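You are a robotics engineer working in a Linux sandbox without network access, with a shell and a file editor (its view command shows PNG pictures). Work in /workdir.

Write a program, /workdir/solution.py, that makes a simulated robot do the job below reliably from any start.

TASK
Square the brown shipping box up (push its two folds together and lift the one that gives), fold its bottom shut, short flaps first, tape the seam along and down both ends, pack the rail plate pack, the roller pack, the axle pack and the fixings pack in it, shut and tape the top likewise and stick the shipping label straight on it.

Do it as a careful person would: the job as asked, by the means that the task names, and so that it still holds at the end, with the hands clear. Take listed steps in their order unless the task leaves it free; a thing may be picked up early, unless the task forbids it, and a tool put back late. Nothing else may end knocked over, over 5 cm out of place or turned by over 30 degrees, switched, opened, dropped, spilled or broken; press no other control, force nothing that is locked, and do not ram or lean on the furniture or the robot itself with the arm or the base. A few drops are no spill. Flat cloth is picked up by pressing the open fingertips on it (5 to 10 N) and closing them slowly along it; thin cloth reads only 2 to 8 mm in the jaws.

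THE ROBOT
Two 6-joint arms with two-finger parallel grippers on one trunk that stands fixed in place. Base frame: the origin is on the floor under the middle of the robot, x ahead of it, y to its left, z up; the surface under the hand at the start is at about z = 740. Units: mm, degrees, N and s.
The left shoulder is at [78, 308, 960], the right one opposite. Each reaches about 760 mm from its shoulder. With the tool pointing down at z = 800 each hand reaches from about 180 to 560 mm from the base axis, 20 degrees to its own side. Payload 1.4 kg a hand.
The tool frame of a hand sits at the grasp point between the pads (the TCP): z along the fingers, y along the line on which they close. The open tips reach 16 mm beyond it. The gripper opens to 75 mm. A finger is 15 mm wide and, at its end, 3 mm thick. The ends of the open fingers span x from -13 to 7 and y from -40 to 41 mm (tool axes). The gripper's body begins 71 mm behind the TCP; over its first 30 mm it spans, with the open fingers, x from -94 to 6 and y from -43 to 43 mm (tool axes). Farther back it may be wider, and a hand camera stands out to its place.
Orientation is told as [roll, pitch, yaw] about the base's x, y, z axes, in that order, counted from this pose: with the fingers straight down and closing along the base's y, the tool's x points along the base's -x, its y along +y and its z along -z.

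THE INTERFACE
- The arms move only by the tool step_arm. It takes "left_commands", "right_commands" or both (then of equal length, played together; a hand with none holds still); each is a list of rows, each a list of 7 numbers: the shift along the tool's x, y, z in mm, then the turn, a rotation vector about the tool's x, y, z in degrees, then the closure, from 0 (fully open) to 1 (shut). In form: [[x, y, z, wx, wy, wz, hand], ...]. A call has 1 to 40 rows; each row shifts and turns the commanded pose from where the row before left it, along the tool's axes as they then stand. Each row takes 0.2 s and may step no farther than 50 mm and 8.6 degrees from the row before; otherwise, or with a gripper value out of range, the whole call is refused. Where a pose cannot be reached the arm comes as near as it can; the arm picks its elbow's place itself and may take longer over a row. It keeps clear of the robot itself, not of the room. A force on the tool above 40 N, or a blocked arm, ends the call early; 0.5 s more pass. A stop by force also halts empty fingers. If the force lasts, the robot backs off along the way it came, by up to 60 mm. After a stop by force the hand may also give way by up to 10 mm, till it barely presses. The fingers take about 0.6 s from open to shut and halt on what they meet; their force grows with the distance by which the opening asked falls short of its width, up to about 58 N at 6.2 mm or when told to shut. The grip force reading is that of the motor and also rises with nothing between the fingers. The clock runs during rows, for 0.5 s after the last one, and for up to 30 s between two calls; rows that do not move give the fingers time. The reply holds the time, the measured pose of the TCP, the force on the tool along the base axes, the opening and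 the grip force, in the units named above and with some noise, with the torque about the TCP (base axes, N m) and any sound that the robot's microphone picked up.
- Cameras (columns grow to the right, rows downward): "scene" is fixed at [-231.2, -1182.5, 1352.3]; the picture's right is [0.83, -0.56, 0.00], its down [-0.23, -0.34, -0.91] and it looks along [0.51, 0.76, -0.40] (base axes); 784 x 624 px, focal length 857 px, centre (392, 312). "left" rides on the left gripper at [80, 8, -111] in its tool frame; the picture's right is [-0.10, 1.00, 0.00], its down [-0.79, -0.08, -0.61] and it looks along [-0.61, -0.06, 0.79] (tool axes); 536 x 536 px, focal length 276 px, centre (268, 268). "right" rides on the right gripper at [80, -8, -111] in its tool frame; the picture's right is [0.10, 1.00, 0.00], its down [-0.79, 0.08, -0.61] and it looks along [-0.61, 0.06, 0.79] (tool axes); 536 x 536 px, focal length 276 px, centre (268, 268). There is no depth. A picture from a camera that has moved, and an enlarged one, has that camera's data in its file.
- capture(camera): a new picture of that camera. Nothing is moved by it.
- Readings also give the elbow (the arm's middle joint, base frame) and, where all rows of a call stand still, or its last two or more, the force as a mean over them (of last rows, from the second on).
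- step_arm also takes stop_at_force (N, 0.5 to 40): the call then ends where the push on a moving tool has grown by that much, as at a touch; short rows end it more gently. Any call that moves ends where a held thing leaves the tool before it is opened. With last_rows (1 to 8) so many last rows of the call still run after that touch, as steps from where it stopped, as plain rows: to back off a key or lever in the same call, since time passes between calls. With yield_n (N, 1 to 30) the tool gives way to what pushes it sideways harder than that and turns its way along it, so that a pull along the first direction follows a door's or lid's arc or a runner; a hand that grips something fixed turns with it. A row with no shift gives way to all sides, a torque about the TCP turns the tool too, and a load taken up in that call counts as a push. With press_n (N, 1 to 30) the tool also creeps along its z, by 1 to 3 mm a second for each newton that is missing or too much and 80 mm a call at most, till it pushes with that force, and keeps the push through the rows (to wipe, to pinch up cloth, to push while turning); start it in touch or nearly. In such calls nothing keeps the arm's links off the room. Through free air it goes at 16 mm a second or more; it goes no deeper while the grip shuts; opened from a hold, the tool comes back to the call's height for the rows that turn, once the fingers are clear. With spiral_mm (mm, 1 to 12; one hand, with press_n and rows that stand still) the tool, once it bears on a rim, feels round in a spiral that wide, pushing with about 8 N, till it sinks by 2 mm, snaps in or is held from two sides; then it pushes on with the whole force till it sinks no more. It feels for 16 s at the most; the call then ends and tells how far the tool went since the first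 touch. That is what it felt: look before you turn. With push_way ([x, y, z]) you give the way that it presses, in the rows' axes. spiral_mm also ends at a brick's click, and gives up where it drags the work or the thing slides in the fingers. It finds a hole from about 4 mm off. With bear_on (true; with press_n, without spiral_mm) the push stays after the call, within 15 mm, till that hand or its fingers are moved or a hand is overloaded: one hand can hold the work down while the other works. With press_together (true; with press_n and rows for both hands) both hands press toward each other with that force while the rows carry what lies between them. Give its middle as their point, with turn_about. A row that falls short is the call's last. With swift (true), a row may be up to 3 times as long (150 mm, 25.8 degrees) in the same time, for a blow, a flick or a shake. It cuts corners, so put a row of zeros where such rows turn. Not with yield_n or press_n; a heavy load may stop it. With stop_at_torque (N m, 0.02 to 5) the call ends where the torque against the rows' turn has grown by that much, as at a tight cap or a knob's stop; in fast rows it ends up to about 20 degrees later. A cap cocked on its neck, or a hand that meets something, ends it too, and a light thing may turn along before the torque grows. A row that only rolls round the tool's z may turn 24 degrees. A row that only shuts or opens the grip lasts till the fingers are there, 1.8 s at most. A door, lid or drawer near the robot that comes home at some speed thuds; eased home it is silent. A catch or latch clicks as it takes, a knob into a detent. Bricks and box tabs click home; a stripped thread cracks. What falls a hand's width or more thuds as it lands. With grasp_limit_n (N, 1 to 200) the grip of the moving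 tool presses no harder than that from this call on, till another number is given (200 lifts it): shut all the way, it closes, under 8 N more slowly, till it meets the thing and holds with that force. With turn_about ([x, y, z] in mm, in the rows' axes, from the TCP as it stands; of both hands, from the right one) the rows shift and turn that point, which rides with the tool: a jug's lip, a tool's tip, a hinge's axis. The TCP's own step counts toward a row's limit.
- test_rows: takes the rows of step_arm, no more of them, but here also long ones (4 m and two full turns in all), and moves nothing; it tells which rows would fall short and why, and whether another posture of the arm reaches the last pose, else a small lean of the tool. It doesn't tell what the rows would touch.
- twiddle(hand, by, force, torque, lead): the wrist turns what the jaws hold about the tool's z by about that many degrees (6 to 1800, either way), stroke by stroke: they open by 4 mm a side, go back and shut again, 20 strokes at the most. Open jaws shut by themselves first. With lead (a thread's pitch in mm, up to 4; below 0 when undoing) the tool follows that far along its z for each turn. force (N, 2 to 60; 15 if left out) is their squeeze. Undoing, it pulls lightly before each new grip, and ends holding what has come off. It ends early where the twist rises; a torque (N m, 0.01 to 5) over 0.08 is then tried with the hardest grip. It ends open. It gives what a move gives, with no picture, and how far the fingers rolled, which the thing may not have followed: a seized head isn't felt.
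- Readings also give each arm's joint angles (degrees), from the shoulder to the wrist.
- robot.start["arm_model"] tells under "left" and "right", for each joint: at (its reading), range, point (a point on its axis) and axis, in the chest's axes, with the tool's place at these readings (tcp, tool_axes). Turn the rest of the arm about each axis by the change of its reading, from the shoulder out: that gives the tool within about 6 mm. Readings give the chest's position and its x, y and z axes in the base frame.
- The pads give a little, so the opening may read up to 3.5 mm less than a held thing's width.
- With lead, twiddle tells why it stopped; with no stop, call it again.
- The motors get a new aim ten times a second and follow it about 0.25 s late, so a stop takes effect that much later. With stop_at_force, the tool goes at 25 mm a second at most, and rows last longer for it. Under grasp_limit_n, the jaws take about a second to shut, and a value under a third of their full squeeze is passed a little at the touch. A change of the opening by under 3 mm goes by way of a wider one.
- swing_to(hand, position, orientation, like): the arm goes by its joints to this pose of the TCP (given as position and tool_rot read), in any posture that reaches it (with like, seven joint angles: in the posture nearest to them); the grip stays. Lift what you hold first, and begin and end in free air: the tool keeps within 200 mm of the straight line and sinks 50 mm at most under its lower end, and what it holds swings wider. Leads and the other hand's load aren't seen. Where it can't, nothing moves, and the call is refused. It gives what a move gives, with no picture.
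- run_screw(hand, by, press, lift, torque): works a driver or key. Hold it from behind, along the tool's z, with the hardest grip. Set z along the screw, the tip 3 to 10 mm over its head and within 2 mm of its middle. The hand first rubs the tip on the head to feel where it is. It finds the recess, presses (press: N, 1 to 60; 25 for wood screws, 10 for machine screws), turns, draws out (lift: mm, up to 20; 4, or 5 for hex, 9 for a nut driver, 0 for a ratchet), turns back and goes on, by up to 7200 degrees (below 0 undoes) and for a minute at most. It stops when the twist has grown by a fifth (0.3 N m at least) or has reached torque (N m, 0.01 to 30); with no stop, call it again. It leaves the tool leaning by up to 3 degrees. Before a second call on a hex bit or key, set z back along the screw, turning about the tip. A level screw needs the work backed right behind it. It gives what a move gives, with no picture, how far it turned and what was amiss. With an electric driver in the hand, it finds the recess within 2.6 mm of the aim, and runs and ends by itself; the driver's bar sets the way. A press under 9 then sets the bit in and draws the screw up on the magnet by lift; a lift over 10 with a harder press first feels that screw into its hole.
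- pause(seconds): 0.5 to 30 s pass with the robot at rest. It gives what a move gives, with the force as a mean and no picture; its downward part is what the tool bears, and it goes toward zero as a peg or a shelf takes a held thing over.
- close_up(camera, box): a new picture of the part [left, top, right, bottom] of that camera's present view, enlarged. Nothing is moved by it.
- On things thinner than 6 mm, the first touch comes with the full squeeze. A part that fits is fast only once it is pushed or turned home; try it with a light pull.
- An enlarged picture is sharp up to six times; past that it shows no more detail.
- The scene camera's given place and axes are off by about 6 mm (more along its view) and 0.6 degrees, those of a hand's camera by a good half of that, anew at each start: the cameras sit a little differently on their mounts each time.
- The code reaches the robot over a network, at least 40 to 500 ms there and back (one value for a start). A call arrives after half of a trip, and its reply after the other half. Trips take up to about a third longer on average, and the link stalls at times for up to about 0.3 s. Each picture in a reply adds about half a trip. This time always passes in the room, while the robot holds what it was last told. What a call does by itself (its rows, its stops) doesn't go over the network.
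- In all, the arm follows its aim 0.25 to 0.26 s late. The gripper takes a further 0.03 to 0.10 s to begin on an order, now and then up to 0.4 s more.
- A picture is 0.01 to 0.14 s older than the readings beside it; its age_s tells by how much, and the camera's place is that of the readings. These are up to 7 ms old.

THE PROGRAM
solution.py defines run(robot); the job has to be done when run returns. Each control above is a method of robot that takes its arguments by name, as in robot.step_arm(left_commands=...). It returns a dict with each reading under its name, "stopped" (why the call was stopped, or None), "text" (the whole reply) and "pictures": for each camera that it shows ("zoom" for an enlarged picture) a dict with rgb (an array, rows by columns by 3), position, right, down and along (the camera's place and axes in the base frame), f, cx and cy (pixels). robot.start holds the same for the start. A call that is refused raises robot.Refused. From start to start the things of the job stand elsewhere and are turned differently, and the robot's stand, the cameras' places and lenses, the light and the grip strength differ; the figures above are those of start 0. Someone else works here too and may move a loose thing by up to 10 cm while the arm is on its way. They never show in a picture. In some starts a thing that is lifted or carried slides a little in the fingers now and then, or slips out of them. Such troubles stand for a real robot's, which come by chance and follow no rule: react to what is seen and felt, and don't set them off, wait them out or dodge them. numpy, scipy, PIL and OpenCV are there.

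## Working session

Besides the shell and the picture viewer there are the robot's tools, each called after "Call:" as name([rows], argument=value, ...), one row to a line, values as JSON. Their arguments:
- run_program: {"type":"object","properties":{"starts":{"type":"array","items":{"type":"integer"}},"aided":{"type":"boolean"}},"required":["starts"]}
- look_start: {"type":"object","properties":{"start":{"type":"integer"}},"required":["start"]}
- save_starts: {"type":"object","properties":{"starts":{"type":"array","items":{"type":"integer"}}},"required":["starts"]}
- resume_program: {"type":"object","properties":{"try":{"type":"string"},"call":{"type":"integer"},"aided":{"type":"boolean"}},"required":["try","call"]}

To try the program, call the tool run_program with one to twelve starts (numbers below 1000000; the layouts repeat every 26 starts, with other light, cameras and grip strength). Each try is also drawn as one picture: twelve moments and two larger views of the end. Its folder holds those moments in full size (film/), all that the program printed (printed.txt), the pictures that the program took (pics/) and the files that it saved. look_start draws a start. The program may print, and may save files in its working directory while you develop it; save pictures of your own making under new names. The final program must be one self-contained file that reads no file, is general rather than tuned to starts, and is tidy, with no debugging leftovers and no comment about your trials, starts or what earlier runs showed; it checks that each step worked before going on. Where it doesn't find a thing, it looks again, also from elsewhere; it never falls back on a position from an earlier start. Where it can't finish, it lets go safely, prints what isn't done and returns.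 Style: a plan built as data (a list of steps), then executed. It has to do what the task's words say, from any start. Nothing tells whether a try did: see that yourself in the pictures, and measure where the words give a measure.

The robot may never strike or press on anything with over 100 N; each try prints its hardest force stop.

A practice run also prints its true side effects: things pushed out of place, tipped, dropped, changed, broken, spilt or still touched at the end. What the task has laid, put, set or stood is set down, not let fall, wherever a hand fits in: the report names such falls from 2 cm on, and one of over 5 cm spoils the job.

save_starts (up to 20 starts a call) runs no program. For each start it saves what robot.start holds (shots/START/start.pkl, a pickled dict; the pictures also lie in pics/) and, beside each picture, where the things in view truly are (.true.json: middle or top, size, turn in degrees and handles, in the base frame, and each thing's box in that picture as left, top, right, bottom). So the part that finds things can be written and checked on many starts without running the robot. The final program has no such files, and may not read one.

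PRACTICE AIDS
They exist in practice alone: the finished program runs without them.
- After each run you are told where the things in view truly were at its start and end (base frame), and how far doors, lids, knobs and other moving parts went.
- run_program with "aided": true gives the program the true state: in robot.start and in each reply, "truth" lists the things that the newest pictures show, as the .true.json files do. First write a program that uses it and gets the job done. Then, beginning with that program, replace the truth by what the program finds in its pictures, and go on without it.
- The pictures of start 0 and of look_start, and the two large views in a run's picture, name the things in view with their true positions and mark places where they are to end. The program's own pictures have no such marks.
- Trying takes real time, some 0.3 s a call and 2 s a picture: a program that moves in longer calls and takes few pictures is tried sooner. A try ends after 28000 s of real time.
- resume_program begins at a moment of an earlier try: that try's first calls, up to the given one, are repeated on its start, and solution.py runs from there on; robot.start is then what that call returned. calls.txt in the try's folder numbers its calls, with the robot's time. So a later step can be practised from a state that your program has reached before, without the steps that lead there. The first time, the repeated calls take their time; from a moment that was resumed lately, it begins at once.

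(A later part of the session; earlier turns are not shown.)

```bash
cd /workdir && cat src/n_tape.py
```

```text
# ---------------------------------------------------------------- taping
# Upright, the gun can be worked only with the hand's camera toward its nose; so that the hand can take it that way round,
# it is first turned on the table with the other grip.

ROLLER, TAPE_LEG = 12.0, 49.0


def handle_grip(side, at, tilt):
    return pose((at, 36, 0), tool_axes((sin(tilt), 0, -cos(tilt)), side * EY))


WORKING_GRIP = handle_grip(-1, -190, 10)


def gun_load(grip):
    return Load("gun", grip, 4.5, (-115, 45, 0), GUN_BALLS)


def handle_up(gun):
    """The frame in which grips are given, for a gun that lies any way up."""
    return max((gun @ pose(36 * EY, turn(EX, angle)) @ pose(-36 * EY) for angle in (0, 90, 180)), key=lambda frame: frame[2, 2])


def expect_gun(job):
    scene, last = job.scene, job.scene.gun
    gun = fit_on_table([job.eyes.shoot(job.rig.right)], "gun", GUN_RED[not face_up(last):], [last], scene.blocks("gun", "table"))
    scene.gun = see_gun(job, roam=False) if gun is None else gun
    if strayed(last, scene.gun, 20, 8):
        raise Trouble("the tape gun is no longer where it was")


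def grip_handle(job, grip, force=200):
    rig, scene, right = job.rig, job.scene, job.rig.right
    rig.travel(right, handle_up(scene.gun) @ grip @ pose(-70 * EZ), scene.blocks(), 70)
    expect_gun(job)
    tool = handle_up(scene.gun) @ grip
    rig.move({right: rig.settle(right, tool @ pose(-45 * EZ)) @ tool}, rest=1)
    if not 14 < rig.grip(right, force) < 38:
        raise Trouble("the fingers have missed the tape gun's handle")


def release_handle(job, tool):
    job.rig.jaws(job.rig.right, 70)
    job.rig.move({job.rig.right: tool @ pose(-80 * EZ)}, rest=1)
    see_gun(job)


def sliding_grip(job, *goals):
    """The grip that suits the gun where it lies and at some goals, and its room."""
    blocks, found = job.scene.blocks("gun"), []
    stages = [(handle_up(gun), pose(-back * EZ)) for back in (0, 75) for gun in (job.scene.gun, *goals)]
    for side, tilts in ((1, (-20, 25, 44)), (-1, (-35, 0, 30))):
        numbers, room = best_posture(job.rig.right, lambda *grip: [(gun @ handle_grip(side, *grip) @ back, blocks) for gun, back in stages],
                                     [(-265, -200, -190 if side > 0 else -225), tilts], 70, tries=50)
        found.append((handle_grip(side, *numbers), room))
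    return max(found, key=lambda way: way[1])


def swing_handle_in(job):
    """Pushes the gun round by its handle or its nose, as far as the shut fingertips reach, so that the handle comes toward the robot."""
    rig, scene, right = job.rig, job.scene, job.rig.right
    pivot, blocks = apply(scene.gun, (-120, 52, 0)), scene.blocks()
    away = wrap(heading(scene.gun[:3, 0]) - heading(pivot - ARM_BASE["right"]))

    def pushing(gun, up, *lean):
        tip = apply(gun, point) + up * EZ
        return tip_at(tip, turn(EZ, heading(tip - ARM_BASE["right"])) @ pointing(*lean))

    for most, point in itertools.product((50, 30, 12), ((-255, 36, 0), (-4, 3, 0))):
        guns = [pose(pivot, turn(EZ, -np.sign(away) * angle)) @ shifted(scene.gun, -pivot) for angle in np.linspace(-20, min(most, abs(away)), 7)]
        stages = [(guns[-1], 0, scene.blocks("gun") + [(guns[-1] @ pose(level(HUB)), vec(46, 46, 25))]), (guns[0], 0, blocks), (guns[0], 70, blocks)]
        lean, room = best_posture(right, lambda *lean: [(pushing(gun, up, *lean), near) for gun, up, near in stages],
                                  [(-10, 25, 65), (-25, 0, 25), (-25, 90, 205)], tries=50)
        if room > 0:
            break
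    else:
        raise Trouble("the tape gun is out of reach")
    rig.travel(right, pushing(guns[0], 70, *lean), blocks, 0)
    scene.gun = guns[-1]
    rig.move({right: [pushing(gun, -6, *lean) for gun in (*guns, guns[-2])] + [pushing(guns[-2], 70, *lean)]}, speed=50, rest=1)
    rig.travel(right, lookout(right), scene.blocks())
    see_gun(job, [job.eyes.shoot(arm) for arm in (None, right)])


def slide_gun(job, goal):
    """Slides and turns the gun on the table."""
    rig, scene, right = job.rig, job.scene, job.rig.right
    for _ in range(5):
        if sliding_grip(job)[1] > -4:
            break
        swing_handle_in(job)
    grip, room = sliding_grip(job, goal)
    if room < -8:
        raise Trouble("the tape gun is out of reach")
    grip_handle(job, grip)
    scene.gun, tool = goal, handle_up(goal) @ grip
    rig.move({right: tool}, rest=2)
    rig.settle(right, tool)
    release_handle(job, tool)


def room_for_gun(scene, gun):
    return clearances(moved_balls(gun, GUN_BALLS), scene.blocks("gun", "table")).min() - 20


def turn_gun_over(job, lane):
    """Lifts the gun by the very end of its handle, so loosely that it swings down, and lays it down the other way up."""
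    rig, scene, right = job.rig, job.scene, job.rig.right
    grip = handle_grip(-1, -270, 0)
    grip_handle(job, grip, 12)
    tool, scene.gun = handle_up(scene.gun) @ grip, lane @ flat_pose(582, 13, GUN_HEIGHT, 10)

    def lifting(share):
        return pose(tool[:3, 3] + share * (270 * EZ + 70 * tool[:3, 0]), turn(lane[:3, 1], -15 * share ** 3) @ tool[:3, :3])

    def laying(angle, up=0):
        held = apply(scene.gun @ pose(rot=turn(EY, angle)), grip[:3, 3]) + (up - 20 * (1 - cos(angle))) * EZ
        return pose(held, (scene.gun @ handle_grip(1, 0, 0.6 * angle))[:3, :3])

    rig.move({right: [lifting(share) for share in (0.4, 0.7, 1)]}, rest=3)
    rig.move({right: laying(85, 45)}, rest=2)
    rig.move({right: [laying(angle) for angle in range(80, -1, -10)]}, rest=1)
    release_handle(job, laying(0))


def right_gun(job):
    """Lays a gun that has fallen back on its plate; there is a free lane for that, out from the arm's base."""
    scene = job.scene
    if face_up(scene.gun):
        return
    lane = first_with_room([flat_pose(*ARM_BASE["right"][:2], TABLE, yaw) for yaw in (-30, -36, -42)],
                           lambda lane: room_for_gun(scene, lane @ flat_pose(585, 107, GUN_HEIGHT, 65) @ GUN_OVER))
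    if scene.gun[2, 2] > -0.5:
        slide_gun(job, lane @ pose(420 * EX, turn(EX, 40)) @ pose(25 * EY) @ GUN_ON_EDGE)
    if scene.gun[2, 2] < -0.5:
        slide_gun(job, lane @ flat_pose(585, 107, GUN_HEIGHT, 65) @ GUN_OVER)
    if scene.gun[2, 2] < -0.5:
        turn_gun_over(job, lane)
    if scene.gun[2, 2] < 0.9:
        raise Trouble("the tape gun does not lie on its plate")


def room_to_take(job, gun):
    tool, blocks = gun @ WORKING_GRIP, job.scene.blocks("gun")
    return posture_room(job.rig.right, [(stage, blocks) for stage in (tool, tool @ pose(-70 * EZ), shifted(tool, 90 * EZ))], 70)


def take_gun(job):
    rig, scene, right = job.rig, job.scene, job.rig.right
    right_gun(job)
    if room_to_take(job, scene.gun) < 4:
        places = sorted(itertools.product(range(365, 486, 20), range(-595, -454, 20), (30, 40, 50, 60)), key=lambda place: norm(vec(*place) - (425, -535, 40)))
        slide_gun(job, first_with_room([flat_pose(x, y, TABLE + GUN_HEIGHT, yaw) @ pose(-WORKING_GRIP[:3, 3]) for x, y, yaw in places if x > scene.front_edge + 30],
                                       lambda gun: room_for_gun(scene, gun), lambda gun: room_to_take(job, gun) - 6))
    grip_handle(job, WORKING_GRIP)
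    right.load = gun_load(WORKING_GRIP)
    rig.move({right: shifted(scene.gun @ WORKING_GRIP, 90 * EZ)}, rest=1)


def check_gun_in_hand(job):
    right = job.rig.right
    grip = find_in_hand(job.eyes.shoot(right), "gun", GUN_RED, right.load.grip)
    if grip is None:
        raise Trouble("the tape gun has slipped")
    right.load = gun_load(grip)
    if strayed(grip, WORKING_GRIP, 25, 8):
        raise Trouble("the tape gun has turned in the fingers")


def lay_gun_down(job):
    rig, scene, right = job.rig, job.scene, job.rig.right
    tool = scene.gun @ pose(right.load.grip[:3, 3], WORKING_GRIP[:3, :3])
    rig.travel(right, shifted(tool, (70 + 3 * gap(right.load.grip, WORKING_GRIP)[1]) * EZ), scene.blocks("gun"))
    rig.move({right: tool}, speed=60, rest=1)
    right.load = Load()
    rig.move({right: tool}, rest=2)
    rig.jaws(right, 70)
    rig.move({right: tool @ pose(-80 * EZ)}, rest=1)
    see_gun(job)


def roller_pose(along, height, tilt):
    """The upright gun's pose in the box's frame."""
    nose, blade = -EZ * cos(tilt) - EX * sin(tilt), EX * cos(tilt) - EZ * sin(tilt)
    return pose((along, 0, height), np.column_stack([nose, blade, np.cross(nose, blade)]))


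class Stroke:
    """Leads the gun's roller along the seam's plane and keeps it straight."""

    def __init__(self, job):
        self.rig, self.scene, self.trim = job.rig, job.scene, np.zeros(4)

    def tool(self, along, height, tilt):
        axes = from_rotvec(self.trim[1:]) @ roller_pose(along, height, tilt)[:3, :3]
        return self.scene.box.frame @ pose((along, self.trim[0], height), axes) @ self.rig.right.load.grip

    def roll(self, *stages, also=()):
        """Each stage is a place along the box, a height, a tilt, and the force along the box and upward; tells where the roller is."""
        right, frame, path = self.rig.right, self.scene.box.frame, []
        gun = inverse(right.load.grip)
        for along, height, tilt, push, lift in stages:
            path.append(right.pressing(self.tool(along, height, tilt), frame[:3, :3] @ (push, 0, lift), gun[:3, 3]))
        self.rig.move({right: path, **dict(also)}, speed=50, spin=20, rest=1)
        asked, got = (inverse(frame) @ tool @ gun for tool in (self.tool(*stages[-1][:3]), self.rig.at(right)))
        askew = to_rotvec(from_rotvec(-self.trim[1:]) @ asked[:3, :3] @ got[:3, :3].T)
        self.trim = np.clip(self.trim * (0.6, 0.85, 0.85, 0.85) + 0.6 * vec(-got[1, 3], *askew), -10, 10)
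        return got[:3, 3]


def hold_seam(job):
    """The open left fingers press both long flaps down."""
    rig, box, left = job.rig, job.scene.box, job.rig.left

    def over(height, along, lean):
        return box.frame @ tip_at((along, 0, box.top + height), pointing(lean, 0, -90))

    manner = choose(left, lambda *manner: [(over(75, *manner), job.scene.blocks("gun", "box"))], [(-75, -60, -55), (24, 28, 45)], 70, tries=30)
    rig.travel(left, over(75, *manner), job.scene.blocks("gun"), 70)
    trim = rig.settle(left, over(75, *manner))
    rig.move({left: trim @ over(42, *manner)})
    left.opening = 44
    rig.move({left: left.pressing(trim @ over(0, *manner), -15 * EZ)}, rest=2)
    box.upper.update(far=90.0, near=90.0)


def gun_tilt(along):
    return ramp(-along, (-130, -15, 125), (10, 5, -54))


def way_off(box):
    """The stages in which the roller leaves the left end wall, so that the tape parts on the blade."""
    wall, low = END_WALL + ROLLER, box.top - TAPE_LEG
    return [(-wall, low, -54), (-wall - 50, low, -35), (-wall - 78, low + 58, -20)]


def pinning_pose(box, height, along, across, *lean):
    return box.frame @ touching(vec(along, across, box.top + height), EZ, pointing(*lean))


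def plan_pinning(job, box, tries):
    """Where and how the left hand can hold the box down beside the seam while the gun passes, and its room."""
    stages = [(along, box.top + ROLLER, gun_tilt(along)) for along in (25, -20, -70, -115, -145)] + way_off(box)
    guns = [box.frame @ roller_pose(*stage) for stage in stages]
    swept = np.vstack([balls for gun in guns for balls in (job.rig.right.shape(gun @ WORKING_GRIP, 20)[0], moved_balls(gun, GUN_BALLS))])
    blocks = job.scene.blocks("box", "gun") + box.blocks(far=90, near=90)
    return best_posture(job.rig.left, lambda *pin: [(pinning_pose(box, height, *pin), blocks, swept) for height in (0, 25)],
                        [(-50, -25, 40), (50, 64, 76), (0, 30, 50), (-48, -30, 0), (-120, -30, 120)], tries=tries)


def roll_tape_on(job):
    """Rolls the tape up the right end wall, along the seam and down the left end wall, and cuts it there."""
    rig, scene, box = job.rig, job.scene, job.scene.box
    left, right = rig.arms
    stroke, blocks = Stroke(job), scene.blocks("box", "gun") + box.blocks(far=90, near=90)
    wall, top, low = END_WALL + ROLLER, box.top + ROLLER, box.top - TAPE_LEG
    pin, room = plan_pinning(job, box, 200)
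    if room < -12:
        raise Trouble("the left hand has no room to hold the box")

    def pinning(height):
        return pinning_pose(box, height, *pin)

    hold_seam(job)
    rig.travel(right, stroke.tool(wall + 45, low + 10, 10), blocks)
    check_gun_in_hand(job)
    box = expect_box(job)
    stroke.roll((wall + 15, low, 10, 0, 0))
    check_gun_in_hand(job)
    stroke.roll((wall + 10, low, 10, 0, 0))
    stroke.roll((wall, low, 10, -5, 0))
    job.manages(check_gun_in_hand)
    felt = stroke.roll((wall, top - 40, 10, -5, 0))[0]
    for height in (-17, *range(-5, 40, 6)):
        if stroke.roll((wall, top + height, 10, -5, 0))[0] < felt - 6:
            break
    else:
        raise Trouble("the roller does not climb the box's edge")
    if stroke.roll((108, top, 10, 0, 0), (108, top, 10, 0, -7))[2] < top - 8:
        raise Trouble("the roller has missed the top of the box")
    for along in (85, 55, 25):
        stroke.roll((along, top, gun_tilt(along), 0, -7))
    rig.move({left: [rig.at(left), shifted(rig.at(left), 30 * EZ)]})
    rig.travel(left, pinning(25), blocks, 0)
    rig.move({left: [pinning(0), left.pressing(pinning(0), -12 * EZ)]}, speed=70)
    job.manages(check_gun_in_hand)
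    for along in (-10, -45, -80, -110, -128):
        stroke.roll((along, top, gun_tilt(along), 0, -7))
    for along in (-140, -148, -156, -164):
        if stroke.roll((along, top - 8, -54, 0, -3))[2] < top - 9:
            break
    else:
        raise Trouble("the roller does not get over the box's far end")
    bracing = {left: left.pressing(pinning(0), -16 * EZ - 3.5 * box.frame[:3, 0])}
    too_high = 0.0
    for down, push in ((22, 0), (22, 0), (24, 4.5), (36, 4.5), (TAPE_LEG + 2, 4.5)):
        too_high += stroke.roll((-wall, box.top - down - too_high, -54, push, -push / 4), also=bracing if push else ())[2] - box.top + down
        if too_high > 30:
            raise Trouble("the roller does not go down the box's far end")
    rig.move({right: [stroke.tool(*stage) for stage in way_off(box)], left: left.pressing(pinning(0), -12 * EZ)})
    rig.move({left: [pinning(0), pinning(25)]})


def taped(pictures, box):
    """Whether pictures show a strip that differs from the card on both its sides, along both halves of the seam and down both ends."""
    stretches = [(box.frame, [(u * end, 0, box.top + 2) for u in range(10, 115, 8)]) for end in (1, -1)]
    stretches += [(box.flap(side, 0), [(CARD + 1, 0, -down) for down in range(4, 30, 3)]) for side in SIDES]

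    def shows(picture, frame, line):
        points = apply(frame, [np.add(line, v * EY) for v in (-45, -11, 11, 45)])
        seen = picture.sees(points.reshape(-1, 3), box.blocks(far=90, near=90)).reshape(4, -1).all(axis=0)
        shades = np.log(sample(picture.rgb, picture.project(points)[0]) + 5)
        differs = np.linalg.norm(shades[1:3] - shades[::3].mean(axis=0), axis=2).min(axis=0) > 0.08
        return np.mean(seen & differs) > 0.65

    return all(any(shows(picture, *stretch) for picture in pictures) for stretch in stretches)


def seam_is_taped(job):
    box = job.scene.box
    pictures = [peer(job, arm, apply(box.frame, (90 * arm.outward, 0, box.top)), arm.outward * box.frame[:3, 0] + 0.8 * EZ) for arm in job.rig.arms]
    box = see_box(job, pictures + [job.eyes.shoot()])
    return any(taped(pictures + more, box) for more in views(job, []))


def tape_seam(job):
    upper = job.scene.box.upper
    if min(upper["far"], upper["near"]) > 80 and seam_is_taped(job):
        return
    for name in LONG_POSTURES:
        if upper[name] < 35:
            fold_long_flap(job, name)
    take_gun(job)
    roll_tape_on(job)
    lay_gun_down(job)
    if not seam_is_taped(job):
        raise Trouble("the tape does not run along the whole seam and down both ends")


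def set_box_askew(job):
    """Puts the box where, and turned so that, one hand can work along its seam while the other holds it."""
    scene, box = job.scene, job.scene.box
    ends = [roller_pose(END_WALL + 60, box.top - TAPE_LEG, 10), *(roller_pose(*stage) for stage in way_off(box)[1:])]
    gun, blocks = np.vstack([moved_balls(end, GUN_BALLS) for end in ends]), scene.blocks("box", "table", "gun")
    carry_box(job, first_with_room(box_places(scene, (380, -150, -57), range(-45, 31, 15), (0, -5, -10, 4)),
                                   lambda place: clearances(moved_balls(place, gun), blocks).min() - 10,
                                   lambda place: posture_room(job.rig.right, [(place @ end @ WORKING_GRIP, blocks) for end in ends], 20) + 5,
                                   lambda place: carry_stages(scene, box, place, False)[1] - 6,
                                   lambda place: plan_pinning(job, box.moved(place), 50)[1] + 4,
                                   lambda place: plan_carry(job, box, place, False)[2]))
```

```bash
cd /workdir && cat src/z_plan.py src/a_geom.py
```

```text
# ---------------------------------------------------------------- the plan

def put_gun_back(job):
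    """Slides the gun to where it lay, or as near to that as the hand reaches."""
    scene = job.scene
    right_gun(job)
    inward, middle = unit(level(ARM_BASE["right"] - scene.gun_home[:3, 3])), pose((-130, 48, 0))
    changes = sorted(itertools.product((0, 10, 20, 30), range(-20, 21, 5)), key=lambda change: norm(vec(*change) * (1, 2)))
    places = (shifted(scene.gun_home, shift * inward) @ middle @ pose(rot=turn(EZ, angle)) @ inverse(middle) for shift, angle in changes)
    goal = next((place for place in places if sliding_grip(job, place)[1] > 2), scene.gun_home)
    if strayed(scene.gun, goal, 20, 8):
        slide_gun(job, goal)
    if strayed(scene.gun @ middle, scene.gun_home @ middle, 45, 26):
        raise Trouble("the tape gun is not back in its place")


def hands_clear(job):
    for arm in job.rig.arms:
        job.rig.travel(arm, lookout(arm), obstacles(job, arm))
        if arm in job.rig.adrift:
            job.rig.anchor(arm)


def let_go(job):
    """Stops pressing, sets down what the hands hold and takes them clear."""
    rig, scene = job.rig, job.scene
    rig.move({arm: rig.at(arm) for arm in rig.arms}, rest=2)
    for arm in rig.arms:
        if arm.load.weight and rig.width(arm) < 12:
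            arm.load = Load()
        if arm.load.name == "gun":
            lay_gun_down(job)
        elif arm.load.name in scene.packs:
            rig.travel(arm, above(scene.packs[arm.load.name] @ arm.load.grip), scene.blocks(arm.load.name))
            release_pack(job, arm, scene.packs[arm.load.name])
        elif rig.squeeze[arm]:
            arm.load = Load()
            rig.jaws(arm, min(75, rig.width(arm) + 25))
    hands_clear(job)


def look_again(job):
    scene = job.scene
    if scene.gun_home is not None:
        pictures = [job.eyes.shoot(arm) for arm in (None, *job.rig.arms)]
        scene.doubts += [scene.box.folded(*fold) for fold in FOLDS if not scene.box.lying]
        see_box(job, pictures)
        job.manages(see_gun, pictures)
        for name in list(scene.packs):
            seen = job.manages(see_pack, name, pictures)
            if scene.box.turns == 3 and (not seen or np.all(np.abs(inverse(scene.box.frame) @ scene.packs[name])[:2, 3] < (HALF_LENGTH, HALF_WIDTH))):
                del scene.packs[name]  # it is looked for in the box later
        if not scene.box.lying and strayed(scene.box_home, scene.box.frame, 45, 10):
            job.manages(carry_box, scene.box_home)


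def closing(end):
    return [("fold the %s's short flaps" % end, fold_short_flaps), ("turn the box for shutting its %s" % end, set_box_askew),
            *[("fold the %s's %s long flap" % (end, name), fold_long_flap, name) for name in LONG_POSTURES], ("tape the %s" % end, tape_seam)]


def packing(name):
    return [("put the %s pack in" % name, put_in_box, name), ("see that the %s pack lies right" % name, centre_in_box, name)]


PLAN = [("find the things", survey),
        ("move the packs out of the way", clear_work_place),
        ("square the box up", square_box),
        ("stand the box bottom up", turn_box, 1),
        *closing("bottom"),
        ("turn the box over", turn_box, 3),
        *[step for name in STACKS for step in packing(name)],
        *closing("top"),
        ("stick the label on", stick_label),
        ("see that the label is straight", check_label),
        ("put the tape gun back", put_gun_back),
        ("take the hands clear", hands_clear)]
ATTEMPTS = 6


class Job:
    def __init__(self, robot):
        self.rig, self.scene = Rig(robot), Scene()
        self.eyes = Eyes(self.rig)

    def manages(self, action, *arguments):
        try:
            action(self, *arguments)
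        except (Trouble, self.rig.robot.Refused) as trouble:
            print("Trouble:", trouble)
            return False
        return True

    def gets_through(self, action, *arguments):
        """Tries a step several times, letting go and looking again in between."""
        for _ in range(ATTEMPTS):
            if self.manages(action, *arguments):
                return True
            if not all(any(self.manages(remedy) for _ in range(3)) for remedy in (let_go, look_again)):
                break
        return False


def run(robot):
    job = Job(robot)
    for number, (_, *step) in enumerate(PLAN):
        if not job.gets_through(*step):
            print("Not done:", "; ".join(text for text, *_ in PLAN[number:]))
            return
    print("The box is packed, taped and labelled.")
import itertools
import math
import re

import cv2
import numpy as np
from scipy.linalg import block_diag
from scipy.spatial.transform import Rotation

# ---------------------------------------------------------------- geometry
# Poses are 4 x 4 matrices in the base frame; lengths are mm, angles degrees.

SIDES = ("left", "right")
TABLE = 740.0
EX, EY, EZ = np.eye(3)
TOOL_DOWN = np.diag([-1.0, 1.0, -1.0])


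def vec(*values):
    return np.array(values, float)


def norm(v):
    return math.hypot(*v)


def unit(v):
    return np.asarray(v, float) / max(norm(v), 1e-9)


def sin(angle):
    return math.sin(math.radians(angle))


def cos(angle):
    return math.cos(math.radians(angle))


def heading(v):
    return math.degrees(math.atan2(v[1], v[0]))


def wrap(angle, period=360.0):
    return (angle + period / 2) % period - period / 2


def turn(axis, angle):
    return from_rotvec(unit(axis) * angle)


def from_rotvec(w):
    return cv2.Rodrigues(np.radians(np.asarray(w, float)))[0]


def to_rotvec(rot):
    return np.degrees(Rotation.from_matrix(rot).as_rotvec())


def pose(point=(0, 0, 0), rot=None):
    m = np.eye(4)
    m[:3, 3] = point
    if rot is not None:
        m[:3, :3] = rot
    return m


def small_pose(six):
    return pose(six[:3], from_rotvec(six[3:]))


def flat_pose(x, y, z, yaw):
    return pose((x, y, z), turn(EZ, yaw))


def inverse(m):
    return pose(-m[:3, :3].T @ m[:3, 3], m[:3, :3].T)


def apply(m, points):
    return np.asarray(points, float) @ m[:3, :3].T + m[:3, 3]


def shifted(m, by):
    return pose(m[:3, 3] + by, m[:3, :3])


def blend(a, b, share):
    w = to_rotvec(a[:3, :3].T @ b[:3, :3])
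    return pose(a[:3, 3] + share * (b[:3, 3] - a[:3, 3]), a[:3, :3] @ from_rotvec(share * w))


def gap(a, b):
    """Distance and angle between two poses."""
    return norm(a[:3, 3] - b[:3, 3]), norm(to_rotvec(a[:3, :3].T @ b[:3, :3]))


def strayed(a, b, distance, angle):
    return bool(np.any(np.greater(gap(a, b), (distance, angle))))


def tool_axes(along, closing):
    """Tool orientation with the fingers along one direction, closing as nearly as can be along another."""
    z = unit(along)
    y = unit(np.asarray(closing, float) - np.dot(closing, z) * z)
    return np.column_stack([np.cross(y, z), y, z])


def pointing(lean_x, lean_y, roll):
    """Tool pointing down and toward +x and +y by two angles; at roll 0 it closes along x with its camera toward -y."""
    along = unit((math.tan(math.radians(lean_x)), math.tan(math.radians(lean_y)), -1))
    return turn(along, -roll) @ tool_axes(along, -EX)


def level(v):
    return vec(v[0], v[1], 0)


def ramp(value, at, gives):
    return float(np.interp(value, at, gives))
```

```bash
cd /workdir && cat src/b_body.py src/c_rig.py
```

```text
# ---------------------------------------------------------------- the arms
# Joints: base, shoulder, elbow, wrist pitch, wrist yaw, roll; both arms are counted in the same sense.

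ARM_BASE = {"left": vec(60, 300, 960), "right": vec(60, -300, 960)}
SHOULDER_OUT, UPPER_ARM, FOREARM, FOREARM_RISE, WRIST_LINK = 20.0, 264.0, 245.0, 60.0, 74.0
WRIST_IN_TOOL = vec(-44.0, 0.0, -166.3)
TIP = vec(-1, 0, 16)
JOINT_LOW = vec(-148, -88, 31, -88, -88, -118)  # with a straighter elbow the force readings run wild
JOINT_HIGH = vec(148, 118, 175, 88, 88, 118)
JOINT_ZERO = vec(0, 0, 90, 0, 0, 0)
ARM_CHAIN = [(vec(0, 0, 0), EZ), (vec(SHOULDER_OUT, 0, 0), EY), (vec(0, 0, UPPER_ARM), EY),
             (vec(FOREARM, 0, FOREARM_RISE), EY), (vec(WRIST_LINK, 0, 0), EZ), (vec(0, 0, 0), EX)]
TOOL_ON_WRIST = pose((166.3, 0, -44.0), np.array([[0, 0, 1.0], [0, 1, 0], [-1, 0, 0]]))
GIVE = np.degrees(1 / vec(80, 80, 80, 10, 10, 10))  # degrees per N m by which a joint trails its command
MOST_LEAD = 88.0  # an arm that trails its command by much more counts as blocked
FLEX = vec(0, 0.09, 0.04, 0.85, 0.85, 0.85)  # degrees per N m by which a link bends, unseen by the readings
USUAL_ERRORS = vec(0, -0.4, 0.2, *np.zeros(7), -1, *np.zeros(7))

# An arm is a set of balls: x, y, z in the tool frame, and radius.
FINGER_BALLS = np.array([(3, 1, 13, 3), (-6, 1, 13, 3), (2, 2, -5, 5), (-22, 2, -5, 5), (0, 6, -25, 8),
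                         (-42, 5, -25, 8), (-3, 13, -46, 11), (-48, 13, -46, 11), (-86, 4, -46, 9)], float)
HAND_BALLS = np.array([(-44, 0, -90, 35), (-44, 0, -128, 33), (-44, 0, -166, 37), (-20, 35, -66, 16),
                       (-20, -35, -66, 16), (-68, 35, -66, 16), (-68, -35, -66, 16), (88, 0, -120, 19),
                       (55, 0, -110, 9), (20, 0, -100, 9)], float)
FINGER_COUNT = 2 * len(FINGER_BALLS)
HAND_COUNT = FINGER_COUNT + len(HAND_BALLS)
ARM_COUNT = HAND_COUNT + 12


def solve_joints(tool):
    """Joint angles for a tool pose, given from the arm's base, and how far the arm is from full stretch."""
    wrist = apply(tool, WRIST_IN_TOOL)
    base = heading(wrist)
    plane = turn(EZ, base)
    along = plane.T @ tool[:3, 2]
    yaw = math.degrees(math.asin(min(1.0, max(-1.0, along[1]))))
    dip = wrap(heading((along[0], -along[2])) - 45) + 45
    out = math.hypot(wrist[0], wrist[1]) - SHOULDER_OUT - WRIST_LINK * cos(dip)
    up = wrist[2] + WRIST_LINK * sin(dip)
    span, fore = math.hypot(out, up), math.hypot(FOREARM, FOREARM_RISE)
    used = min(max(span, 20.0), UPPER_ARM + fore - 0.01)
    inner = math.degrees(math.acos((UPPER_ARM ** 2 + used ** 2 - fore ** 2) / (2 * UPPER_ARM * used)))
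    shoulder = heading((up, out)) - inner
    fore_dip = heading((FOREARM, FOREARM_RISE)) - heading(vec(out, up) - UPPER_ARM * vec(sin(shoulder), cos(shoulder)))
    roll_frame = (plane @ turn(EY, dip) @ turn(EZ, yaw)).T @ tool[:3, 1]
    joints = vec(base, shoulder, 90 + fore_dip - shoulder, dip - fore_dip, yaw, heading(roll_frame[1:]))
    return joints, UPPER_ARM + fore - span


def chain(base, joints):
    """Tool pose, and a point and the direction of each joint's axis."""
    m, points, axes = base, [], []
    for (offset, axis), angle in zip(ARM_CHAIN, joints - JOINT_ZERO):
        m = m @ pose(offset, from_rotvec(axis * angle))
        points.append(m[:3, 3])
        axes.append(m[:3, :3] @ axis)
    return m @ TOOL_ON_WRIST, np.array(points), np.array(axes)


def torques(points, axes, at, force):
    """Torque (N m) about each joint of a force that acts at a point."""
    return np.sum(np.cross(at - points, force) * axes, axis=1) / 1000


def sag(joints):
    """How far the links bend under their own weight."""
    tool, points, axes = chain(np.eye(4), joints)
    masses = [(6, 7, apply(tool, (-38, 0, -95))), (4, 4, points[4]), (3, 6.5, points[3]), (2, 11.5, points[2])]
    total = np.zeros(6)
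    for count, weight, at in masses:
        arm = at - points[:count]
        total[:count] += weight * (arm[:, 0] * axes[:count, 1] - arm[:, 1] * axes[:count, 0]) / 1000
    return FLEX * total


class Load:
    """What a hand holds. The grip is the tool's pose in the thing's frame, in which its centre and balls are given too."""

    def __init__(self, name=None, grip=np.eye(4), weight=0.0, centre=(0, 0, 0), balls=()):
        self.name, self.grip, self.weight = name, grip, weight
        self.centre, self.balls = apply(inverse(grip), centre), moved_balls(inverse(grip), np.reshape(balls, (-1, 4)))


class Arm:
    """One arm. Its errors are: six joint offsets, the shift and tilt of its base, and those of its camera."""

    def __init__(self, side):
        self.side, self.outward = side, -1.0 if side == "left" else 1.0
        self.opening, self.load = 75.0, Load()
        self.set_errors(USUAL_ERRORS)

    def set_errors(self, errors):
        self.errors = errors
        self.base = pose(ARM_BASE[self.side]) @ small_pose(errors[6:12])

    def joints(self, tool):
        return solve_joints(inverse(self.base) @ tool)[0]

    def tool(self, joints):
        return chain(self.base, joints)[0]

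    def unwound(self, tool):
        """A pose, rolled back a little if it takes the last joint too near its limit."""
        roll = self.joints(tool)[5] - self.errors[5]
        back = np.sign(roll) * ramp(abs(roll) - JOINT_HIGH[5], (-8, 12), (0, -20))
        return tool @ pose(WRIST_IN_TOOL, turn(EZ, back)) @ pose(-WRIST_IN_TOOL)

    def true_pose(self, read):
        joints = solve_joints(shifted(read, -ARM_BASE[self.side]))[0] + self.errors[:6]
        return self.tool(joints + sag(joints))

    def read_pose(self, true):
        joints = self.joints(true)
        return chain(pose(ARM_BASE[self.side]), np.clip(joints - sag(joints) - self.errors[:6], JOINT_LOW, JOINT_HIGH))[0]

    def strain(self, tool, force, at):
        """The joint angles at a pose, and their torques when a point of the tool exerts a force."""
        joints = self.joints(tool)
        _, points, axes = chain(self.base, joints)
        return joints, torques(points, axes, apply(tool, at), np.asarray(force, float))

    def pressing(self, tool, force, at=TIP):
        """The pose to ask for so that the soft arm, standing at the tool pose, exerts a force with one of its points."""
        joints, torque = self.strain(tool, force, at)
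        lead = GIVE * torque
        return self.tool(joints + lead / max(1.0, gap(tool, self.tool(joints + lead))[0] / MOST_LEAD))

    def against_load(self, tool, give):
        """The pose that results where each joint yields to lifting the load by so many degrees per N m."""
        if not self.load.weight:
            return tool
        joints, torque = self.strain(tool, self.load.weight * EZ, self.load.centre)
        return self.tool(joints + give * torque)

    def shape(self, tool, opening=None):
        """The balls of the arm (fingers, hand, links, load), and the room left to its limits and to itself."""
        joints, slack = solve_joints(inverse(self.base) @ tool)
        _, points, axes = chain(self.base, joints)
        shoulder, elbow, pitch, wrist = points[1:5]
        finger = FINGER_BALLS + (0, (self.opening if opening is None else opening) / 2, 0, 0)
        hand = np.vstack([np.stack([finger, finger * (1, -1, 1, 1)], axis=1).reshape(-1, 4), HAND_BALLS])
        bend = elbow + turn(axes[1], joints[1] + joints[2] - 90) @ EZ * FOREARM_RISE
        links = [(*(wrist + 55 * axes[4]), 34), (*(wrist + 82 * axes[4]), 35), (*pitch, 42)]
        links += [(*(pitch + share * (bend - pitch)), 34) for share in (0.25, 0.5, 0.75, 1.0)]
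        links += [(*(elbow + share * (shoulder - elbow)), radius)
                  for share, radius in ((0, 50), (0.3, 38), (0.55, 38), (0.8, 40), (1, 50))]
        balls = np.vstack([moved_balls(tool, hand), links, moved_balls(tool, self.load.balls)])
        carried = np.delete(balls, np.s_[HAND_COUNT:ARM_COUNT], axis=0)
        read = joints - self.errors[:6]
        spare = min(np.delete(read - JOINT_LOW, 2).min(), np.min(JOINT_HIGH - read), slack / 2 - 2, between(carried, np.array(links[-4:])) - 10)
        return balls, float(spare)


# ---------------------------------------------------------------- room
# Everything that is not an arm is a block: a pose and three half sizes.

def moved_balls(frame, balls):
    return np.column_stack([apply(frame, balls[:, :3]), balls[:, 3]])


def between(some, others):
    """Room between two sets of balls."""
    return float(np.min(np.linalg.norm(some[:, None, :3] - others[:, :3], axis=2) - some[:, 3:] - others[:, 3]))


def block(frame, low, high):
    low, high = vec(*low), vec(*high)
    return frame @ pose((low + high) / 2), (high - low) / 2


def speckle(solid):
    """Balls of no size all over a block."""
    frame, half = solid
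    grid = np.stack(np.meshgrid(*[np.linspace(-size, size, int(size / 13) + 2) for size in half], 0), axis=-1).reshape(-1, 4)
    return moved_balls(frame, grid[np.any(np.abs(grid[:, :3]) > half - 0.01, axis=1)])


def clearances(balls, blocks):
    """Room between each ball and the nearest block; below zero inside one."""
    if not blocks:
        return np.full(len(balls), 999.0)
    frames, halves = np.array([b[0] for b in blocks]), np.array([b[1] for b in blocks])
    beyond = np.abs((balls[None, :, :3] - frames[:, None, :3, 3]) @ frames[:, :3, :3]) - halves[:, None]
    return (np.linalg.norm(np.maximum(beyond, 0), axis=2) + np.minimum(beyond.max(axis=2), 0)).min(axis=0) - balls[:, 3]


TABLE_BLOCK = block(np.eye(4), (-300, -1500, 0), (1500, 1500, TABLE))
STAND_BLOCKS = [block(np.eye(4), (-400, -450, 800), (160, 450, 862)), block(np.eye(4), (-400, -450, 0), (115, 450, 800)),
                block(np.eye(4), (-60, -35, 0), (15, 35, 1700))]


# ---------------------------------------------------------------- moving

class Trouble(Exception):
    """A step did not go as it should."""


def tip_at(point, axes, at=TIP):
    """The tool pose that has these axes and puts one of the tool's points at a place."""
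    return pose(np.asarray(point, float) - axes @ at, axes)


def posture_room(arm, cases, opening, enough=-1e9):
    """The least room over cases of a tool pose, blocks and maybe the other arm's balls; the fingertips may touch."""
    least = 99.0
    for tool, blocks, *others in cases:
        balls, spare = arm.shape(tool, opening)
        room = clearances(balls, blocks)
        least = min(least, 2 * spare, room[FINGER_COUNT:ARM_COUNT].min(), 2 * room[8:FINGER_COUNT].min() + 18, 4 * room[4:8].min() + 40,
                    *(between(balls, other) - 10 for other in others))
        if least < enough:
            break
    return least


def best_posture(arm, cases, spans, opening=0.0, tries=100):
    """Seeks the numbers whose cases leave an arm ample room; spans holds the least, the usual and the most of each."""
    chance, (low, usual, high) = np.random.default_rng(0), np.array(spans, float).T

    def merit(numbers, enough=-1e9):
        oddness = 4 * norm((numbers - usual) / (high - low))
        return min(30, posture_room(arm, cases(*numbers), opening, enough + oddness)) - oddness

    found = []
    for numbers in [usual] + sorted(chance.uniform(low, high, (tries, len(low))), key=lambda seed: -merit(seed, -40))[:2]:
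        best = merit(numbers)
        for spread in np.linspace(0.16, 0.01, tries):
            trial = np.clip(numbers + (high - low) * chance.normal(0, spread, len(low)) * (chance.random(len(low)) < 0.6), low, high)
            gained = merit(trial, best)
            if gained > best:
                numbers, best = trial, gained
        found.append((numbers, best))
    return max(found, key=lambda pair: pair[1])


def choose(arm, cases, spans, opening=0.0, tries=100):
    numbers, room = best_posture(arm, cases, spans, opening, tries)
    if room < -8:
        raise Trouble("the %s arm has no room for this" % arm.side)
    return numbers


class Rig:
    """Moves the arms. Poses given to it and by it are true ones; it turns them into what the motors read."""

    def __init__(self, robot):
        self.robot, self.reply = robot, robot.pause(seconds=0.5)
        self.left, self.right = self.arms = Arm("left"), Arm("right")
        self.command, self.aim, self.squeeze, self.adrift = {}, {}, {}, set()
        for arm in self.arms:
            arm.opening = self.width(arm)
            self.squeeze[arm] = self.reply[arm.side + "_finger_force"] > 8
            self.take_over(arm)

    def other(self, arm):
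        return self.right if arm is self.left else self.left

    def read(self, arm):
        roll, pitch, yaw = self.reply[arm.side + "_tool_rot"]
        return pose(self.reply[arm.side + "_position"], turn(EZ, yaw) @ turn(EY, pitch) @ turn(EX, roll) @ TOOL_DOWN)

    def at(self, arm):
        return arm.against_load(arm.true_pose(self.read(arm)), -FLEX)

    def tip(self, arm):
        return apply(self.at(arm), TIP)

    def force(self, arm):
        return vec(*self.reply[arm.side + "_wrist_force"])

    def width(self, arm):
        return self.reply[arm.side + "_width"]

    def take_over(self, arm):
        self.aim[arm] = self.at(arm)
        self.command[arm] = arm.against_load(self.read(arm), GIVE)

    def anchor(self, arm):
        """Rows count from the last command, which a stop leaves uncertain; a swing makes it known again."""
        angles = Rotation.from_matrix(self.command[arm][:3, :3] @ TOOL_DOWN).as_euler("xyz", degrees=True)
        self.adrift.discard(arm)
        self.reply = self.robot.swing_to(hand=arm.side, position=self.command[arm][:3, 3].tolist(), orientation=angles.tolist(),
                                         like=self.reply[arm.side + "_joint angles"])

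    def wait(self, seconds):
        self.reply = self.robot.pause(seconds=seconds)

    def rows(self, arm, poses):
        """Rows that lead an arm through poses, and the commands before and after each."""
        commands, rows = [self.command[arm]], []
        closure = 1.0 if self.squeeze[arm] else min(1.0, max(0.0, 1 - arm.opening / 75))
        for tool in poses:
            step = inverse(commands[-1]) @ arm.read_pose(arm.against_load(tool, GIVE + FLEX))
            six = np.append(step[:3, 3], to_rotvec(step[:3, :3]))
            six /= max(1.0, norm(six[:3]) / 49.5, norm(six[3:]) / 8.5)
            rows.append([float(value) for value in six] + [closure])
            commands.append(commands[-1] @ small_pose(six))
        return rows, commands

    def in_steps(self, paths, speed, spin):
        """The paths of the arms, cut into equally many rows."""
        paths = {arm: [self.aim[arm]] + (path if isinstance(path, list) else [path]) for arm, path in paths.items()}
        length = max(len(path) for path in paths.values())
        paths = {arm: path + path[-1:] * (length - len(path)) for arm, path in paths.items()}
        fine = {arm: [] for arm in paths}
        for i in range(1, length):
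            gaps = np.max([gap(path[i - 1], path[i]) for path in paths.values()], axis=0)
            count = max(1, math.ceil(max(gaps / (0.2 * speed, 0.2 * spin))))
            for arm, path in paths.items():
                fine[arm] += [blend(path[i - 1], path[i], (k + 1) / count) for k in range(count)]
        return fine

    def move(self, paths, speed=100.0, spin=30.0, rest=0, **options):
        """Leads arms along straight lines through poses; paths maps each arm to a pose or a list of them."""
        fine = {arm: path + path[-1:] * rest for arm, path in self.in_steps(paths, speed, spin).items()}
        for first in range(0, max(len(path) for path in fine.values()), 40):
            plans = {arm: self.rows(arm, path[first:first + 40]) for arm, path in fine.items()}
            self.reply = self.robot.step_arm(**{arm.side + "_commands": rows for arm, (rows, _) in plans.items()}, **options)
            stop, short = self.reply["stopped"], re.search(r"out of reach.*?row (\d+)", self.reply["text"])
            for arm, (rows, commands) in plans.items():
                done = int(short[1]) if short else len(rows)
                self.command[arm], self.aim[arm] = commands[done], fine[arm][first + done - 1]
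            for arm in self.arms if stop else ():
                if "(%s hand): the held thing left" % arm.side in stop:
                    arm.load = Load()
                self.take_over(arm)
            if stop or short:
                self.adrift.update(self.arms)
                raise Trouble(stop or "a pose was out of reach")

    def jaws(self, arm, opening, rest=2):
        arm.opening, self.squeeze[arm] = opening, False
        self.move({arm: self.aim[arm]}, rest=rest)

    def grip(self, arm, force):
        """Shuts the jaws on something and tells their width."""
        self.squeeze[arm] = True
        self.move({arm: self.aim[arm]}, rest=4, grasp_limit_n=force)
        arm.opening = self.width(arm)
        return arm.opening

    def settle(self, arm, goal):
        """Makes up for what a free hand trails by; returns that correction, to be put before later poses."""
        trim = goal @ inverse(self.at(arm)) @ self.aim[arm] @ inverse(goal)
        if gap(trim @ goal, goal)[0] > 25:
            raise Trouble("a hand is held back by something")
        self.move({arm: trim @ goal}, speed=40, rest=1)
        return trim

    def room(self, arm, tool, blocks, others=None):
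        """The least room that an arm has at a pose."""
        balls, spare = arm.shape(tool)
        room = min(4 * spare, clearances(balls, blocks).min())
        return room if others is None else min(room, between(balls, others) - 15)

    def route(self, arm, goal, blocks, margin=18.0):
        """Joint angles along a free way to a goal, or None."""
        others = self.other(arm).shape(self.at(self.other(arm)))[0]
        ends = [self.aim[arm], goal]
        rooms = [self.room(arm, end, blocks, others) for end in ends]
        if rooms[1] < -5:
            return None

        def roomy(tool):
            room = self.room(arm, tool, blocks, others)
            return room >= margin or any(room >= there - 3 + 0.15 * np.dot(gap(tool, end), (1, 2)) for end, there in zip(ends, rooms))

        def spread(a, b):
            return [a + (b - a) * share for share in np.linspace(0, 1, int(np.max(np.abs(b - a) * (3, 3, 3, 2, 2, 1)) / 7) + 2)[1:]]

        def free(a, b):
            points = spread(a, b)
            return all(roomy(arm.tool(joints)) for joints in points[::-4] + points)

        trees = [[[arm.joints(end)]] for end in ends]
        chance = np.random.default_rng(0)
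        for attempt in range(-1, 240):
            side = attempt % 2
            way = trees[side][0]
            if attempt >= 0:
                way = trees[side][0 if attempt < 8 else chance.integers(len(trees[side]))]
                tool = arm.tool(way[-1])
                if attempt < 8:
                    step = arm.joints(shifted(tool, (60 * EZ, 130 * EZ, -70 * tool[:3, 2], 200 * EZ - 60 * EX)[attempt // 2]))
                else:
                    step = way[-1] + chance.uniform(0, 0.6) * (trees[1 - side][0][0] - way[-1]) + chance.normal(0, 18, 6) - (0, 10, 0, 0, 0, 0)
                if not free(way[-1], step):
                    continue
                way = way + [step]
                trees[side].append(way)
            for rest in sorted(trees[1 - side], key=lambda other: norm(other[-1] - way[-1]))[:3]:
                if free(way[-1], rest[-1]):
                    whole = rest + way[::-1] if side else way + rest[::-1]
                    return whole[:1] + [joints for a, b in zip(whole, whole[1:]) for joints in spread(a, b)]
        return None

    def travel(self, arm, goal, blocks, opening=None):
        """Takes one arm through free air to a pose."""
        if opening is not None:
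            arm.opening, self.squeeze[arm] = opening, False
        way = self.route(arm, goal, blocks) or self.route(arm, goal, blocks, margin=6.0)
        if way is None:
            raise Trouble("there is no free way for the %s arm" % arm.side)
        poses, row = [arm.tool(joints) for joints in way], (32, 6.5) if arm.load.weight else (46, 8)
        marks = np.cumsum([0] + [max(np.divide(gap(a, b), row)) + 1e-6 for a, b in zip(poses, poses[1:])])
        stops = np.append(np.linspace(0, marks[-1], math.ceil(marks[-1]) + 1)[1:-1], (max(0, marks[-1] - 0.3), marks[-1]))
        self.move({arm: [arm.tool(vec(*(np.interp(stop, marks, angles) for angles in np.transpose(way)))) for stop in stops]}, 247, 42.4, rest=1)
```

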